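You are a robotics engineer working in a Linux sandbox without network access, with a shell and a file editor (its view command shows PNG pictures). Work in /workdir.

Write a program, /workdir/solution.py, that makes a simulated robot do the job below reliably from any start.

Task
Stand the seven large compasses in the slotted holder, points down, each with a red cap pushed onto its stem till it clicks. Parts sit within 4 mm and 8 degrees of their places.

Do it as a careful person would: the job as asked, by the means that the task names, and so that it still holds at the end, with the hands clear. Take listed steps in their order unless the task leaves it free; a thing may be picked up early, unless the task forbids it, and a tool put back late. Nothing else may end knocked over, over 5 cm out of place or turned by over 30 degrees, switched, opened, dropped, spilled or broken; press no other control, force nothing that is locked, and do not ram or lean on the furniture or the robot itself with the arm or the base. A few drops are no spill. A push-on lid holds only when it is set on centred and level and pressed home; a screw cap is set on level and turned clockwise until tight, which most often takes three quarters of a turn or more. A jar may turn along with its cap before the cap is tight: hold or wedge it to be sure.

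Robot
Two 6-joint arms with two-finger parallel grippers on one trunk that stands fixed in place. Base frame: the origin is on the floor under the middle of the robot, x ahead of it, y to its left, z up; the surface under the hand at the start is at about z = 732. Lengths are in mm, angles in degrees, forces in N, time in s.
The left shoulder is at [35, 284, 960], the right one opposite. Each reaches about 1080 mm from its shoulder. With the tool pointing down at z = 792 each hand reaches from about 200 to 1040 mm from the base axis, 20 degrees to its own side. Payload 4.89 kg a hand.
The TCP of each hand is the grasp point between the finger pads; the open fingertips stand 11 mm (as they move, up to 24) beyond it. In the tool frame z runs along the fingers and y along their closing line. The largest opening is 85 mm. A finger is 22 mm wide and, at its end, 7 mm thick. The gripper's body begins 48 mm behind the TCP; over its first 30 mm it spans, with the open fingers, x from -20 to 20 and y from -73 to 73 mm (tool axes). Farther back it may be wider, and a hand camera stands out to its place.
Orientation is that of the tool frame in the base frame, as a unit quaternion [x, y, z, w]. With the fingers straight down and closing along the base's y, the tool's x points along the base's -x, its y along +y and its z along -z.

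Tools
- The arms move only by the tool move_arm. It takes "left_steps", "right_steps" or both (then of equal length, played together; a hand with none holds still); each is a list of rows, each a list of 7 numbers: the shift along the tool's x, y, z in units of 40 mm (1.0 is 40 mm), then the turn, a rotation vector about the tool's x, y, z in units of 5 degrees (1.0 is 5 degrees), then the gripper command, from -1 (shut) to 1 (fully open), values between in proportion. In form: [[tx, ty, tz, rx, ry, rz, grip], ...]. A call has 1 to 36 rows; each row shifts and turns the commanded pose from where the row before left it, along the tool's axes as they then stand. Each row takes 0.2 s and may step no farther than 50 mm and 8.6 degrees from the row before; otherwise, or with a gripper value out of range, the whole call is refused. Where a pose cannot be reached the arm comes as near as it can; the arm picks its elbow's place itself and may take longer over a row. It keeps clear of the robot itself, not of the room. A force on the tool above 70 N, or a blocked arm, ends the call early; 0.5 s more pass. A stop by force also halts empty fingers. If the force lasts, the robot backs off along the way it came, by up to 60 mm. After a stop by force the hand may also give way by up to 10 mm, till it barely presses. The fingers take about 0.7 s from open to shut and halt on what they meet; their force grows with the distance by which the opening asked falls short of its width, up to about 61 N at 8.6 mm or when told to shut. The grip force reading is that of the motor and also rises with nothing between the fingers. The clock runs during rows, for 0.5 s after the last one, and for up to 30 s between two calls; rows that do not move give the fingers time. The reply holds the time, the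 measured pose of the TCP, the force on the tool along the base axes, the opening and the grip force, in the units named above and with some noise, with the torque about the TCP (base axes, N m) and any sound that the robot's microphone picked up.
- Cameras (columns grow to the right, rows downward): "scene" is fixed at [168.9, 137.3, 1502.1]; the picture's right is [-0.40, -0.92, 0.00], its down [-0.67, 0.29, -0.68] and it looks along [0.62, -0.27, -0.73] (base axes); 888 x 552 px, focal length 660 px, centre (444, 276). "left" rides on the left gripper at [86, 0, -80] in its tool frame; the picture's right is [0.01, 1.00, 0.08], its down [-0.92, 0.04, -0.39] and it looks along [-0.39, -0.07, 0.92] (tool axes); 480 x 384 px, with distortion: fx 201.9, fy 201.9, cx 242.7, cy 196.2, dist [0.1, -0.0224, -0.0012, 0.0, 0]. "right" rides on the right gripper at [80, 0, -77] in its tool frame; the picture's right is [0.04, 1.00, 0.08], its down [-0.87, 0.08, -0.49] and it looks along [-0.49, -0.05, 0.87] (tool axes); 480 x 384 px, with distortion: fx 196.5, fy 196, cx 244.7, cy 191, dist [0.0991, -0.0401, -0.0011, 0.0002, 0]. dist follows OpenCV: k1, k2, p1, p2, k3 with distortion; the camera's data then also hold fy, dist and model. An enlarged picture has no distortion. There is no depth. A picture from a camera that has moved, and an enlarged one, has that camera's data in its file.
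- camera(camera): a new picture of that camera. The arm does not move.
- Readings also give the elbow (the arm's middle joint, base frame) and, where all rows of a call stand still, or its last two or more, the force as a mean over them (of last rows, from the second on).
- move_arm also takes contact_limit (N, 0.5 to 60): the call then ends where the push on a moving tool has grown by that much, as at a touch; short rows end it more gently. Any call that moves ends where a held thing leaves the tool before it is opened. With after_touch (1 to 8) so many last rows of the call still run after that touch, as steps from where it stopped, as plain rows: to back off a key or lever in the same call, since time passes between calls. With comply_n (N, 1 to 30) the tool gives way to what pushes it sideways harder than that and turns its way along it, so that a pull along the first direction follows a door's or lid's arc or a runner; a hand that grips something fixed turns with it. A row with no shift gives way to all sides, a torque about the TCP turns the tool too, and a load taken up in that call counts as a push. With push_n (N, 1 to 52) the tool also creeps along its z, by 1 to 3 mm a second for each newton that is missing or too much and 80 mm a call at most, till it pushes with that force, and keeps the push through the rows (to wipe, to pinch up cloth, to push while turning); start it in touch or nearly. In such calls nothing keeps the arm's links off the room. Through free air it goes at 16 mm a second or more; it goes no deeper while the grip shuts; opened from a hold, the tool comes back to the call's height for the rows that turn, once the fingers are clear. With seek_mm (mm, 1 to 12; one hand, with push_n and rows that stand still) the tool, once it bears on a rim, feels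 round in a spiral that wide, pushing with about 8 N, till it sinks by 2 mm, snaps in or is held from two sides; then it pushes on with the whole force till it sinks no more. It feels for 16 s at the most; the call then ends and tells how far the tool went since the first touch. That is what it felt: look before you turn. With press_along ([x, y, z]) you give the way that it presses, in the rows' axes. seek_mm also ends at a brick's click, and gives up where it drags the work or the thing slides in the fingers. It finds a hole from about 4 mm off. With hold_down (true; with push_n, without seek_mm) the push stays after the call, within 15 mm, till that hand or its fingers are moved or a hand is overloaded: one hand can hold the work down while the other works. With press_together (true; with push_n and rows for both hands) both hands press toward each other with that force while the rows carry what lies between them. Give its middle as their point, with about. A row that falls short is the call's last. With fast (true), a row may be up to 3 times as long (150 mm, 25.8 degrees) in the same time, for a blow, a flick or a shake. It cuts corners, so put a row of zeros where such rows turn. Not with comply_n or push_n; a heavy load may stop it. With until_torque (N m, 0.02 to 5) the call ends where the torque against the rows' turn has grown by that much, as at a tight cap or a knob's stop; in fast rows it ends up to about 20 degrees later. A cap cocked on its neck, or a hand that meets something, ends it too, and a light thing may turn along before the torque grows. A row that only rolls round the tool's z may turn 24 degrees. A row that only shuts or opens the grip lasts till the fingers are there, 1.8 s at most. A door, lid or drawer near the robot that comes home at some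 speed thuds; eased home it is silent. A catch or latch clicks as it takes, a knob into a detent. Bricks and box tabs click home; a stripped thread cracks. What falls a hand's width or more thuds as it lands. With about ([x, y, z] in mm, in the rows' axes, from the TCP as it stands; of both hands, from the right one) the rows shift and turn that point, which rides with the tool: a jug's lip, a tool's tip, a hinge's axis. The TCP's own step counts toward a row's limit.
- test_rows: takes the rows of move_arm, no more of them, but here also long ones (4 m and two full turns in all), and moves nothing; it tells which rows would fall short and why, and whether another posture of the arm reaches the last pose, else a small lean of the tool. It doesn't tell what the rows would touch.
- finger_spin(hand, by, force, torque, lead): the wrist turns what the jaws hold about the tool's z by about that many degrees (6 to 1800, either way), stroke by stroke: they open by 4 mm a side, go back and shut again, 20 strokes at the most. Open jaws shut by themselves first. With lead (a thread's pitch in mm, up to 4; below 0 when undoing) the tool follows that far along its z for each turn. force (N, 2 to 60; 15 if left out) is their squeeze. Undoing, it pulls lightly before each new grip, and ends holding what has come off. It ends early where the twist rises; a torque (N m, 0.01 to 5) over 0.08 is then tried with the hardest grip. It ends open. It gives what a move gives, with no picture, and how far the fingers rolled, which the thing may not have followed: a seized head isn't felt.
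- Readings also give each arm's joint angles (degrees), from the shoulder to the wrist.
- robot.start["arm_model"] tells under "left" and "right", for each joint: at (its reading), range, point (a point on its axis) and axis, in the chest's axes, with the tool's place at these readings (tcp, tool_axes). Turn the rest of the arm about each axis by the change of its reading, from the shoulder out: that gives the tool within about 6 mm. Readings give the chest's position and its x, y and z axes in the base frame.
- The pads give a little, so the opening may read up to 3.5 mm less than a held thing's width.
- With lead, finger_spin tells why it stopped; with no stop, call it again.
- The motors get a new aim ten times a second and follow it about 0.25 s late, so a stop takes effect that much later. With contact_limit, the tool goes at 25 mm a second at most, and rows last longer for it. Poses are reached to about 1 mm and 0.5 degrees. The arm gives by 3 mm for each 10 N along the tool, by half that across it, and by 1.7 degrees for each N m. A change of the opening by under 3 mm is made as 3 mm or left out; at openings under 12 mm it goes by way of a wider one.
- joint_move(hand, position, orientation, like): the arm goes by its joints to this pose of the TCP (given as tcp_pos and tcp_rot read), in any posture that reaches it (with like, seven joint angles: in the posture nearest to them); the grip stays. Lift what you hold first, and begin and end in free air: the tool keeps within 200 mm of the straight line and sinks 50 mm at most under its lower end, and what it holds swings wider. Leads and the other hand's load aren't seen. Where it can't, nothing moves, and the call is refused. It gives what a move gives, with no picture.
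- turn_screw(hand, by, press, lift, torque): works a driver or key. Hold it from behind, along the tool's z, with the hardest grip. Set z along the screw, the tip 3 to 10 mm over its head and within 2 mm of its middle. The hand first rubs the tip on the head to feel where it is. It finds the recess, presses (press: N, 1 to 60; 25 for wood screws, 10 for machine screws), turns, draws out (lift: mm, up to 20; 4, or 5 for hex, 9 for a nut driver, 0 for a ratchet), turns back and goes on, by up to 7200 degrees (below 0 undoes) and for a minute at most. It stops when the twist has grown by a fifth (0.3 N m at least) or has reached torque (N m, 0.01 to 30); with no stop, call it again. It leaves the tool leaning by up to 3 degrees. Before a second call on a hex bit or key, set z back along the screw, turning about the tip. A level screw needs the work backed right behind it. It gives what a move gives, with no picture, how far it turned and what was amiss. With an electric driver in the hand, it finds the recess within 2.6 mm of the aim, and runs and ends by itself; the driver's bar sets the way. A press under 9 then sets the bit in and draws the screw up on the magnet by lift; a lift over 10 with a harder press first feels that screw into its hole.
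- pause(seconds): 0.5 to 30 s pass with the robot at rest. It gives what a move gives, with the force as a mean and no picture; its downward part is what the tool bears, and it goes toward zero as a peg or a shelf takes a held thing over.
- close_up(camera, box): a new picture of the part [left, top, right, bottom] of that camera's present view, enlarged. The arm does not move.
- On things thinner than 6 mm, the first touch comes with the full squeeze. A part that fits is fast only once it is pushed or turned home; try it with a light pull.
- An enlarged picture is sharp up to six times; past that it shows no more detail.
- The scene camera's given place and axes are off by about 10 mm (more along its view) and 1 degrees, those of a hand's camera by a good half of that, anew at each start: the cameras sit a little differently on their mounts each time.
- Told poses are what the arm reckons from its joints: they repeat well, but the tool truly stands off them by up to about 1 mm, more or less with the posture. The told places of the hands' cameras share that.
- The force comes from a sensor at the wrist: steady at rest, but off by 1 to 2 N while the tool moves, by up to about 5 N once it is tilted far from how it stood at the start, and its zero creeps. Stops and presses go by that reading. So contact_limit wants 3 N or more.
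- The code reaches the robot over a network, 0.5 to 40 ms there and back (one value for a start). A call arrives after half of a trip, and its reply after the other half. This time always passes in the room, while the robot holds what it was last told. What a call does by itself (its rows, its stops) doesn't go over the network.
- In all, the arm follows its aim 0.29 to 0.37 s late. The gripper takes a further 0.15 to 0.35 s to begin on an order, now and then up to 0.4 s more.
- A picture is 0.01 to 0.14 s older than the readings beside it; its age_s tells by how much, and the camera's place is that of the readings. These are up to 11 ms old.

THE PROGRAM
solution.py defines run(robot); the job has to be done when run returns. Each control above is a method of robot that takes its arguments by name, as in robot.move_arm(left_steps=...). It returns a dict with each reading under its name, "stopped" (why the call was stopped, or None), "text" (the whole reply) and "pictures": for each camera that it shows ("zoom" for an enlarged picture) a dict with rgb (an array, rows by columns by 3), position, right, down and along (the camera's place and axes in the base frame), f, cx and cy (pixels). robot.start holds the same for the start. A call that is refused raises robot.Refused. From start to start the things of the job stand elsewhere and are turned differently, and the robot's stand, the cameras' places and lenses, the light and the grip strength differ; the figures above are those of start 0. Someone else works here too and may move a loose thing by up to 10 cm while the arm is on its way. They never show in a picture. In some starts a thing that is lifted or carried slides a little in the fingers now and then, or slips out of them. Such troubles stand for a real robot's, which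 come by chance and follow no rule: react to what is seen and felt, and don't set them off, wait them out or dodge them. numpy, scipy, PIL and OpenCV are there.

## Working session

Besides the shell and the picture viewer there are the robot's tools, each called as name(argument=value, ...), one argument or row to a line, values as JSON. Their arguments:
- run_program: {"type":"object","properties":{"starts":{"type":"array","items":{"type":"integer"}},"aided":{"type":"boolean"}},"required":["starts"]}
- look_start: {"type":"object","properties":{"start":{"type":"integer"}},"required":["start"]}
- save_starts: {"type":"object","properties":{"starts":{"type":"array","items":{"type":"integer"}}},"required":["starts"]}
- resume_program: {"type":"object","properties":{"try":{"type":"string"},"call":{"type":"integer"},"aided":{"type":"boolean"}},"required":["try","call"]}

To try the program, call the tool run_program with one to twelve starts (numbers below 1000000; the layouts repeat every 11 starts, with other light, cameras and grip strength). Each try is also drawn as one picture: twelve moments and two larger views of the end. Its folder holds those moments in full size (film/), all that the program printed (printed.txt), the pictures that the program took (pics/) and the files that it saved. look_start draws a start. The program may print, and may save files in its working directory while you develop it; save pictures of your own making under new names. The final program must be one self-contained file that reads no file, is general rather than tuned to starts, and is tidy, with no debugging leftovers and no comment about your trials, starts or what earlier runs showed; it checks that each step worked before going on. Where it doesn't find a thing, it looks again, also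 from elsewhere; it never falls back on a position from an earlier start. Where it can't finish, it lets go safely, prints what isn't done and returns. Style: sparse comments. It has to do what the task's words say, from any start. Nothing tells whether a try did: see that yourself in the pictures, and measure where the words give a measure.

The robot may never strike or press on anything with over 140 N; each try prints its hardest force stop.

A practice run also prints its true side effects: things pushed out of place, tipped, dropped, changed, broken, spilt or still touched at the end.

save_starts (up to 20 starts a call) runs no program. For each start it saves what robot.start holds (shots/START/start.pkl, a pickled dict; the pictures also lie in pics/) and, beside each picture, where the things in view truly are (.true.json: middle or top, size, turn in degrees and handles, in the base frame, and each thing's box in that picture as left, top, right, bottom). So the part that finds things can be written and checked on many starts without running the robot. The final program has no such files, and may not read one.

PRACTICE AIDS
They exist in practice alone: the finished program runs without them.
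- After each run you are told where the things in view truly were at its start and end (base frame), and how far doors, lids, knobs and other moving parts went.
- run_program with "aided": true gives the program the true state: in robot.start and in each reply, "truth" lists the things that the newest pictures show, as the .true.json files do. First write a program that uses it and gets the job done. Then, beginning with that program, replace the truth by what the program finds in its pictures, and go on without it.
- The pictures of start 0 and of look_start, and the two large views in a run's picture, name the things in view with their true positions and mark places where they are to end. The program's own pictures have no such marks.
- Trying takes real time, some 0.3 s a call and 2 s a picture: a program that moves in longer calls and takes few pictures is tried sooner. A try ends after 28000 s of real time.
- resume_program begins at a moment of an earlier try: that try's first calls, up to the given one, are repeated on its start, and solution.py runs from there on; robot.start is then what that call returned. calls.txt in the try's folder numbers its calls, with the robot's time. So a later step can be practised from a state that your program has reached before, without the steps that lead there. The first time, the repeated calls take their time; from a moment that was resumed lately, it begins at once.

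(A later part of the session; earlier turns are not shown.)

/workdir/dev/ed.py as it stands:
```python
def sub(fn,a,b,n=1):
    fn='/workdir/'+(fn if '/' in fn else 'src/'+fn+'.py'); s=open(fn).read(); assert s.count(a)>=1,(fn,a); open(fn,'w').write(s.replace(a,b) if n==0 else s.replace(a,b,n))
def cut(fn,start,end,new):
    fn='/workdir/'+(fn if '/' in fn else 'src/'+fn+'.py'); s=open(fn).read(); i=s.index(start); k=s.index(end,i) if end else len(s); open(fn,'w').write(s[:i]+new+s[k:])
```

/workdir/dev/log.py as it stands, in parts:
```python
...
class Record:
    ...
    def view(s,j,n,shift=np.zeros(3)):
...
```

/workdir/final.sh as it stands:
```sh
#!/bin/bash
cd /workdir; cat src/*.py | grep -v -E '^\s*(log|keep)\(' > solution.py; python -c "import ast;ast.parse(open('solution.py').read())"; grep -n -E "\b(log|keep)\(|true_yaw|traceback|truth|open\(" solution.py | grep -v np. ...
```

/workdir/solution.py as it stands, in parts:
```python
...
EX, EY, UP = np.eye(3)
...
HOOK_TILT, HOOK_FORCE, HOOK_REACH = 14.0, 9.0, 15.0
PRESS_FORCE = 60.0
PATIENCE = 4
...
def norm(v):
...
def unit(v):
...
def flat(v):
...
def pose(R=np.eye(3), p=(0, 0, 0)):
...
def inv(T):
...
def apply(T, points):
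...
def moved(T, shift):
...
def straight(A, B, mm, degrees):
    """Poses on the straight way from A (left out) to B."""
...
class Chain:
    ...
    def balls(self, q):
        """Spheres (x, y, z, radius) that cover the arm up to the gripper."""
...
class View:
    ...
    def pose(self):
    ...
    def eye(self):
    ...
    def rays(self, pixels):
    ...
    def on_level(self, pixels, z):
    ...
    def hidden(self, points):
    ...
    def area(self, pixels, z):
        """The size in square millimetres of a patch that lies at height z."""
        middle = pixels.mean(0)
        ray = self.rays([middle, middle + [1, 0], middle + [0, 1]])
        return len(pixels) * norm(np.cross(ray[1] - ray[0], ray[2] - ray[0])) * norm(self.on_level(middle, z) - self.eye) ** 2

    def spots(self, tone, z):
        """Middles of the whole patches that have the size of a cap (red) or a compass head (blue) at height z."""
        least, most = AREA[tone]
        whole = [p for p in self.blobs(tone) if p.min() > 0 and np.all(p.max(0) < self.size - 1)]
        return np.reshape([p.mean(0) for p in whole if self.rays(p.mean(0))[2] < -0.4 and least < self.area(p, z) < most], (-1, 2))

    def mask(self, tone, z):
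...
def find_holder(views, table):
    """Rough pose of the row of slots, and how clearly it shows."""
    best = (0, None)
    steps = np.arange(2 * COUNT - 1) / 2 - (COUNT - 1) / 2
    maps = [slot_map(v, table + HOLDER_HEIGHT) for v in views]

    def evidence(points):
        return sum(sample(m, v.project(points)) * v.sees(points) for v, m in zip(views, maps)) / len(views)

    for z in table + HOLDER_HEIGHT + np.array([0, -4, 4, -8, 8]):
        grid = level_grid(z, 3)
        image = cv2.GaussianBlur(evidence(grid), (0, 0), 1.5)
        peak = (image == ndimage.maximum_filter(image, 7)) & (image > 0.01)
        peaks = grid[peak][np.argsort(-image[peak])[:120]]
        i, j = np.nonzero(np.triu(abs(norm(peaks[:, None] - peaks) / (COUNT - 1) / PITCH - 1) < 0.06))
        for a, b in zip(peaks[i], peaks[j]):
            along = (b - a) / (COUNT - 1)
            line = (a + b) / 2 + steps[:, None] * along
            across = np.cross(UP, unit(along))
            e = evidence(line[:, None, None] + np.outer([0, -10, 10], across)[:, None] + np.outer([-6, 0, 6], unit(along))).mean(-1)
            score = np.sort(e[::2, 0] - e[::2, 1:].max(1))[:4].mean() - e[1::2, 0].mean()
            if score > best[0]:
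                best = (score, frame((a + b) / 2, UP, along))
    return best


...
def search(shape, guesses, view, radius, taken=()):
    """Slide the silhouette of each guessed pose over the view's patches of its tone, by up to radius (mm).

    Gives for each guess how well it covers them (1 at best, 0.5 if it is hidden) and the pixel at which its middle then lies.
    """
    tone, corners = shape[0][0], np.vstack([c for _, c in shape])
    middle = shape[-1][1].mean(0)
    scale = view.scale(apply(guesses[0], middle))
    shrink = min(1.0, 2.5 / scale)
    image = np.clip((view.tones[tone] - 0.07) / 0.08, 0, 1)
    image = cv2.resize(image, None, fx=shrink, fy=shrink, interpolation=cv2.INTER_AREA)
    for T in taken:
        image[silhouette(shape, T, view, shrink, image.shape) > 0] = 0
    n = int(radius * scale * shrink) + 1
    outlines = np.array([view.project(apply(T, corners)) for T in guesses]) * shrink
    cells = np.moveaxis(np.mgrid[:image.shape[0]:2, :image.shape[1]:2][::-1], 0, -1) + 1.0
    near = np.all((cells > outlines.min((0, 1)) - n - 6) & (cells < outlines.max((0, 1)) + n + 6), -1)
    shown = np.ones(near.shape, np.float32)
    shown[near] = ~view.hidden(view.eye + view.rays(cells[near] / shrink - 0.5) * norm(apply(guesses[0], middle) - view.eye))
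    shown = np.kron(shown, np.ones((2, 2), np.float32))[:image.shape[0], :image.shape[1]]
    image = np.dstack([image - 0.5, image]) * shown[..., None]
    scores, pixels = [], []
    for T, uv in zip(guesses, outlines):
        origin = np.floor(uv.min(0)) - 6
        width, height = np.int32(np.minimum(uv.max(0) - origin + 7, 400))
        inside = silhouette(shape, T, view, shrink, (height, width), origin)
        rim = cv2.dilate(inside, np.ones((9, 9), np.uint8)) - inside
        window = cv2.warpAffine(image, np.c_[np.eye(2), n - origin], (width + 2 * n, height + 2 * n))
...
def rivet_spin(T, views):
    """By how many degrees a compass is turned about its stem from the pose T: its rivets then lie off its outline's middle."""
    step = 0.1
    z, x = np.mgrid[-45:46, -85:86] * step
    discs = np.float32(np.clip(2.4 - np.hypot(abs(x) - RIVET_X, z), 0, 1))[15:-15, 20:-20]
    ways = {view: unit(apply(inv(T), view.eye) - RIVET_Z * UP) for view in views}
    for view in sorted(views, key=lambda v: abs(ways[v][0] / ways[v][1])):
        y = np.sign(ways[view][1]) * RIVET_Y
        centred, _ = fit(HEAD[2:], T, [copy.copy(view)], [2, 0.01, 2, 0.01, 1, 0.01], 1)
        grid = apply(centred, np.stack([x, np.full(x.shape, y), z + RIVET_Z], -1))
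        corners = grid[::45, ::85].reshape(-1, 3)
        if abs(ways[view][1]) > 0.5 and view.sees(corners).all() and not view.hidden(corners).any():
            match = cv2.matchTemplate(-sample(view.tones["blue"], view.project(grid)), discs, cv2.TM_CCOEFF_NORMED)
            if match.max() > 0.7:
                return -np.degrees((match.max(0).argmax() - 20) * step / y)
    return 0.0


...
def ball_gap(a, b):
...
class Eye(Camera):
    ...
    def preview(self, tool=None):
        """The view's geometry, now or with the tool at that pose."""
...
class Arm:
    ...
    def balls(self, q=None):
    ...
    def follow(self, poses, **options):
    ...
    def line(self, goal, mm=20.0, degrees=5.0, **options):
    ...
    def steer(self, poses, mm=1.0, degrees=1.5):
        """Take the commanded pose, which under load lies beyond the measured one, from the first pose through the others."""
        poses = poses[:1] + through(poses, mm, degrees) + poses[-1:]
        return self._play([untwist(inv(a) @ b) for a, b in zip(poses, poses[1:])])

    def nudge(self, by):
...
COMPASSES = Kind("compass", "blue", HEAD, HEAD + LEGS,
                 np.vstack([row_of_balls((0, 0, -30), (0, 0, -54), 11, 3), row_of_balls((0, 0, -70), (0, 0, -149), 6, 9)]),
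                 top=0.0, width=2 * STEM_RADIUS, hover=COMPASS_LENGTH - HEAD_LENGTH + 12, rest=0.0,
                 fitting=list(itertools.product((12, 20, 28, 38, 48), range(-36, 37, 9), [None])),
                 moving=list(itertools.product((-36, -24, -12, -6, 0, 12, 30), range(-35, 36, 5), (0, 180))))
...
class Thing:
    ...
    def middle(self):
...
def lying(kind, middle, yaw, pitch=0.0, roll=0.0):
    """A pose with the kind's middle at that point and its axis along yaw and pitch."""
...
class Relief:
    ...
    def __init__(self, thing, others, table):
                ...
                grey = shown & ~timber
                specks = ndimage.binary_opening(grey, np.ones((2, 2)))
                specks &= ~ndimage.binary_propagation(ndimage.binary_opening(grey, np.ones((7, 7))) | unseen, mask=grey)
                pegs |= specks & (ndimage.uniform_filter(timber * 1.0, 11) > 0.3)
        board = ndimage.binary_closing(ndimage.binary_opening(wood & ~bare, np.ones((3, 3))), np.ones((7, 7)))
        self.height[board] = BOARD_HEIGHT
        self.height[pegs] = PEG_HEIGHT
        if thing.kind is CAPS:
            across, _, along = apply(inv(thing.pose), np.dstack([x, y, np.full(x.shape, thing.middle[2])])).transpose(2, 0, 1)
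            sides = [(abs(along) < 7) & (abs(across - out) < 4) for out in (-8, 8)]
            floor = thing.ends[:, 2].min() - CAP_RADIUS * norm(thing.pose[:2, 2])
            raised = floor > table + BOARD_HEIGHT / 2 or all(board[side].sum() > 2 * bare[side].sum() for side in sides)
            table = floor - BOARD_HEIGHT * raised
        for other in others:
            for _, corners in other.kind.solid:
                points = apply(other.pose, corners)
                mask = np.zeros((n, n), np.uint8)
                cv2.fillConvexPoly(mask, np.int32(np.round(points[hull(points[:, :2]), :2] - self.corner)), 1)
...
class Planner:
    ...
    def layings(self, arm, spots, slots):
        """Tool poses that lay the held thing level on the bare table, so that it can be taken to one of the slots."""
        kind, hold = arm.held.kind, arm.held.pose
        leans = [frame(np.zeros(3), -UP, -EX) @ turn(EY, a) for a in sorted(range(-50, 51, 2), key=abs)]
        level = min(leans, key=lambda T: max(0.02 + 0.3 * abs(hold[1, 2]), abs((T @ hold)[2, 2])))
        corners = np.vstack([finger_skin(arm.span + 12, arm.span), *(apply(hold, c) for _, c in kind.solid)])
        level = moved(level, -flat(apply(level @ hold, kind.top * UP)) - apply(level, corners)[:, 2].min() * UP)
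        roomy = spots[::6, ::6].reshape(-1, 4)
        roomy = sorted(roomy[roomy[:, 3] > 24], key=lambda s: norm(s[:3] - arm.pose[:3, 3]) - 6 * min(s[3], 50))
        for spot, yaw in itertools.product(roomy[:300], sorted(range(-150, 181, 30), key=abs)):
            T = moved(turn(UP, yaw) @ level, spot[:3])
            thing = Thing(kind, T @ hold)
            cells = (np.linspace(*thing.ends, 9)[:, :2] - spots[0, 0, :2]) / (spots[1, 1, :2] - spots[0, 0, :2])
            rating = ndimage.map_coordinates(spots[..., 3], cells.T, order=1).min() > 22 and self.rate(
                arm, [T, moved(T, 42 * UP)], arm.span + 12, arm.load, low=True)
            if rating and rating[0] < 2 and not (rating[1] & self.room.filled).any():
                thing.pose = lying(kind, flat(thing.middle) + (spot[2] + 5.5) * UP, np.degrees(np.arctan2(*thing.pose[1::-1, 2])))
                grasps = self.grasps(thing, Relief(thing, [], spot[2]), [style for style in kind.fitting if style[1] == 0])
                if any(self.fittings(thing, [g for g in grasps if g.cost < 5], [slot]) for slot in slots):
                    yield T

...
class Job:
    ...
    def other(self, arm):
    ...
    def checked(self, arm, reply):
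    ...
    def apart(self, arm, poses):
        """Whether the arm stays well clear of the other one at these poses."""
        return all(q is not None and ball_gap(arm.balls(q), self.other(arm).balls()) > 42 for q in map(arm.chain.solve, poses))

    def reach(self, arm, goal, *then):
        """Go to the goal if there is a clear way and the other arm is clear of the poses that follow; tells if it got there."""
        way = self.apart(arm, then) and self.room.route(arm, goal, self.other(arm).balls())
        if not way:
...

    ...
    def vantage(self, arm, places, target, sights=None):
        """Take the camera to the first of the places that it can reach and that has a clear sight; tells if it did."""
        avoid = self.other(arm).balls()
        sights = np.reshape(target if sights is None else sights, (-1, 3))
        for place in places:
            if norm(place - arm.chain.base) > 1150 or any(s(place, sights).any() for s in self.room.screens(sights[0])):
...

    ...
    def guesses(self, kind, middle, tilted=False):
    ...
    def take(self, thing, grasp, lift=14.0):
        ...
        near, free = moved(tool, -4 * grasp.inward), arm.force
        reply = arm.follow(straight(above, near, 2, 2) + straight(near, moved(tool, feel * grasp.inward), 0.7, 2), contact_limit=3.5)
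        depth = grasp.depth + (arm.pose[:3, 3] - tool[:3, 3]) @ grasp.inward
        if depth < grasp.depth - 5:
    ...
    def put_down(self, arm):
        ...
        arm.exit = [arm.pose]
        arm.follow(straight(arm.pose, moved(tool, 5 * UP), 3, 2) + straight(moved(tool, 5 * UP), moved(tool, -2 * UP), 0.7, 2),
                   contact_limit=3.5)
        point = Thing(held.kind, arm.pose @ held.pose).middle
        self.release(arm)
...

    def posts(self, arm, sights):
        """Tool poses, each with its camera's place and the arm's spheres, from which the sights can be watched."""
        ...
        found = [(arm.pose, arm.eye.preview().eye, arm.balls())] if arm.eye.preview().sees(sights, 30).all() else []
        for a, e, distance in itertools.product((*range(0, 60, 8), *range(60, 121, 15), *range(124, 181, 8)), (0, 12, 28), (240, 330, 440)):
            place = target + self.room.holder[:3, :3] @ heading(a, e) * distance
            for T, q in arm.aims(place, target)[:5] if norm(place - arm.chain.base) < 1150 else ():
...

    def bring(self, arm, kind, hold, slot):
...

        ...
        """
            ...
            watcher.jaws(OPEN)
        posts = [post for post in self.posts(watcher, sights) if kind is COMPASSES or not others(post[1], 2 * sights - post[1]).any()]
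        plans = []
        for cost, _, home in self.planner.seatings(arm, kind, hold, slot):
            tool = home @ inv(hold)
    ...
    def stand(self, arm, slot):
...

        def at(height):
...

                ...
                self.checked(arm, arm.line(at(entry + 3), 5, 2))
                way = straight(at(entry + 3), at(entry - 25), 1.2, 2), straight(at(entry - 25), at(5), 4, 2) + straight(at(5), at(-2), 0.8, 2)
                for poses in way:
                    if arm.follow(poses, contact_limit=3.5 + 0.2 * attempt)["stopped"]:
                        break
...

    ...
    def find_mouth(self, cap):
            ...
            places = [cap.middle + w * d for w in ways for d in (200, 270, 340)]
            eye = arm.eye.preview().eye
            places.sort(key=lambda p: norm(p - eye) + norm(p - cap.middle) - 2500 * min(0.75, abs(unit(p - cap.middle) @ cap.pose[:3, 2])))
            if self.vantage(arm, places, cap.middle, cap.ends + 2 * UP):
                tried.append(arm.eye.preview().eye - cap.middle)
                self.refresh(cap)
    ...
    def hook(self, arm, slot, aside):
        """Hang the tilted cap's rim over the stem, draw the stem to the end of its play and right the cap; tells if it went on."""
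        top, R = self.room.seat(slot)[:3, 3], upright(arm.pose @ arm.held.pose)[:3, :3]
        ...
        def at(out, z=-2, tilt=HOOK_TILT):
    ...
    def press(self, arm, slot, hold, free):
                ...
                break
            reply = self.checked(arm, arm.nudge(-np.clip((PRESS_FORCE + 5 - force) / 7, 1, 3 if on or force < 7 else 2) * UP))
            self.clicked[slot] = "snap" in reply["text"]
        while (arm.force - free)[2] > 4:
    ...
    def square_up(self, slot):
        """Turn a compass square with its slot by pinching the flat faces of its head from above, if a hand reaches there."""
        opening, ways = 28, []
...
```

```bash
cd /workdir; python - <<'E'
exec(open('/workdir/dev/ed.py').read())
sub('b_view','''        return len(pixels) * norm(np.cross(ray[1] - ray[0], ray[2] - ray[0])) * norm(self.on_level(middle, z) - self.eye) ** 2
''','''        distance = norm(self.on_level(middle, z) - self.eye)
        return len(pixels) * norm(np.cross(ray[1] - ray[0], ray[2] - ray[0])) * distance ** 2
''')
sub('b_view','''        return np.reshape([p.mean(0) for p in whole if self.rays(p.mean(0))[2] < -0.4 and least < self.area(p, z) < most], (-1, 2))
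''','''        middles = [p.mean(0) for p in whole if self.rays(p.mean(0))[2] < -0.4 and least < self.area(p, z) < most]
        return np.reshape(middles, (-1, 2))
''')
sub('b_view','''            across = np.cross(UP, unit(along))
            e = evidence(line[:, None, None] + np.outer([0, -10, 10], across)[:, None] + np.outer([-6, 0, 6], unit(along))).mean(-1)
''','''            across = np.outer([0, -10, 10], np.cross(UP, unit(along)))
            e = evidence(line[:, None, None] + across[:, None] + np.outer([-6, 0, 6], unit(along))).mean(-1)
''')
sub('c1_fit','Gives for each guess how well it covers them (1 at best, 0.5 if it is hidden) and the pixel at which its middle then lies.','Gives for each guess how well it covers them (1 at best, 0.5 if it is hidden) and the pixel of its middle.')
sub('c1_fit','''    shown[near] = ~view.hidden(view.eye + view.rays(cells[near] / shrink - 0.5) * norm(apply(guesses[0], middle) - view.eye))
''','''    distance = norm(apply(guesses[0], middle) - view.eye)
    shown[near] = ~view.hidden(view.eye + view.rays(cells[near] / shrink - 0.5) * distance)
''')
sub('c1_fit',"By how many degrees a compass is turned about its stem from the pose T: its rivets then lie off its outline's middle.","How far a compass is turned about its stem from the pose T: its rivets then lie off its outline's middle.")
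sub('d_arm','Take the commanded pose, which under load lies beyond the measured one, from the first pose through the others.','Take the commanded pose, which under load lies beyond the measured one, from the first pose to the last.')
sub('e_plan','''            across, _, along = apply(inv(thing.pose), np.dstack([x, y, np.full(x.shape, thing.middle[2])])).transpose(2, 0, 1)
''','''            cells = np.dstack([x, y, np.full(x.shape, thing.middle[2])])
            across, _, along = apply(inv(thing.pose), cells).transpose(2, 0, 1)
''')
sub('e_plan','''                thing.pose = lying(kind, flat(thing.middle) + (spot[2] + 5.5) * UP, np.degrees(np.arctan2(*thing.pose[1::-1, 2])))
''','''                bearing = np.degrees(np.arctan2(*thing.pose[1::-1, 2]))
                thing.pose = lying(kind, flat(thing.middle) + (spot[2] + 5.5) * UP, bearing)
''')
sub('f_job','''        return all(q is not None and ball_gap(arm.balls(q), self.other(arm).balls()) > 42 for q in map(arm.chain.solve, poses))
''','''        avoid = self.other(arm).balls()
        return all(q is not None and ball_gap(arm.balls(q), avoid) > 42 for q in map(arm.chain.solve, poses))
''')
sub('f_job','Go to the goal if there is a clear way and the other arm is clear of the poses that follow; tells if it got there.','Go to the goal if the way and the poses that follow are clear; tells if it got there.')
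sub('f_job','''        reply = arm.follow(straight(above, near, 2, 2) + straight(near, moved(tool, feel * grasp.inward), 0.7, 2), contact_limit=3.5)
''','''        way = straight(above, near, 2, 2) + straight(near, moved(tool, feel * grasp.inward), 0.7, 2)
        reply = arm.follow(way, contact_limit=TOUCH)
''')
sub('f_job','''        arm.follow(straight(arm.pose, moved(tool, 5 * UP), 3, 2) + straight(moved(tool, 5 * UP), moved(tool, -2 * UP), 0.7, 2),
                   contact_limit=3.5)
''','''        near = moved(tool, 5 * UP)
        arm.follow(straight(arm.pose, near, 3, 2) + straight(near, moved(tool, -2 * UP), 0.7, 2), contact_limit=TOUCH)
''')
sub('f_job','contact_limit=3.5 + 0.2 * attempt','contact_limit=TOUCH + 0.2 * attempt')
sub('a_base','PRESS_FORCE = 60.0','TOUCH, PRESS_FORCE = 3.5, 60.0')
sub('f_job','''        for a, e, distance in itertools.product((*range(0, 60, 8), *range(60, 121, 15), *range(124, 181, 8)), (0, 12, 28), (240, 330, 440)):
''','''        bearings = *range(0, 60, 8), *range(60, 121, 15), *range(124, 181, 8)
        for a, e, distance in itertools.product(bearings, (0, 12, 28), (240, 330, 440)):
''')
sub('f_job','''        posts = [post for post in self.posts(watcher, sights) if kind is COMPASSES or not others(post[1], 2 * sights - post[1]).any()]
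''','''        posts = [post for post in self.posts(watcher, sights)
                 if kind is COMPASSES or not others(post[1], 2 * sights - post[1]).any()]
''')
sub('f_job','''                way = straight(at(entry + 3), at(entry - 25), 1.2, 2), straight(at(entry - 25), at(5), 4, 2) + straight(at(5), at(-2), 0.8, 2)
                for poses in way:
''','''                for poses in (straight(at(entry + 3), at(entry - 25), 1.2, 2),
                              straight(at(entry - 25), at(5), 4, 2) + straight(at(5), at(-2), 0.8, 2)):
''')
sub('f_job','''            eye = arm.eye.preview().eye
            places.sort(key=lambda p: norm(p - eye) + norm(p - cap.middle) - 2500 * min(0.75, abs(unit(p - cap.middle) @ cap.pose[:3, 2])))
''','''            eye = arm.eye.preview().eye
            places.sort(key=lambda p: norm(p - eye) + norm(p - cap.middle)
                        - 2500 * min(0.75, abs(unit(p - cap.middle) @ cap.pose[:3, 2])))
''')
sub('f_job',"Hang the tilted cap's rim over the stem, draw the stem to the end of its play and right the cap; tells if it went on.","Hang the tilted cap on the stem, draw the stem to the end of its play, right the cap; tells if it went on.")
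sub('f_job','''            reply = self.checked(arm, arm.nudge(-np.clip((PRESS_FORCE + 5 - force) / 7, 1, 3 if on or force < 7 else 2) * UP))
''','''            step = np.clip((PRESS_FORCE + 5 - force) / 7, 1, 3 if on or force < 7 else 2)
            reply = self.checked(arm, arm.nudge(-step * UP))
''')
sub('f_job',"Turn a compass square with its slot by pinching the flat faces of its head from above, if a hand reaches there.","Turn a compass square with its slot by pinching the flat faces of its head, if a hand reaches there.")
E
./final.sh; tail -45 solution.py; cp solution.py dev/final_v1.py
```

```text
  2141  13569 105464 solution.py

    def clear_hands(self):
        for arm in self.arms:
            if arm.held and arm.width < 2.5:
                arm.held = None
            self.withdraw(arm)
        for arm in sorted(self.arms, key=lambda a: a.held is not None):
            if arm.held:
                self.put_down(arm)
            self.travel(arm, arm.home)
            arm.jaws(OPEN)

    def run(self):
        best, idle, trouble = 0, 0, "the last steps brought no progress"
        while True:
            try:
                first = not self.overview
                if first:
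                    self.get_bearings()
                else:
                    self.clear_hands()
                    self.inspect_holder()
                    self.clear_hands()
                if np.all(self.clicked & ~self.askew) or idle > PATIENCE:
                    break
                if self.clicked.all():
                    for slot in np.flatnonzero(self.askew):
                        self.square_up(slot)
                else:
                    self.overview = self.overview if first else self.look_round(idle)
                    self.work(idle)
            except (Setback, self.robot.Refused, *UNREADABLE) as setback:
                trouble = setback
                if idle > PATIENCE + 2:
                    break
            best, idle = max(best, self.progress()), 0 if self.progress() > best else idle + 1
        if np.all(self.clicked & ~self.askew):
            print("Done: seven compasses stand in the holder, each with its cap clicked on.")
        else:
            print(f"Not done: {np.sum(~self.room.filled)} slots are empty, {np.sum(~self.clicked)} caps are not clicked on "
                  f"and {np.sum(self.askew)} compasses stand askew ({trouble}).")


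def run(robot):
    Job(robot).run()
```

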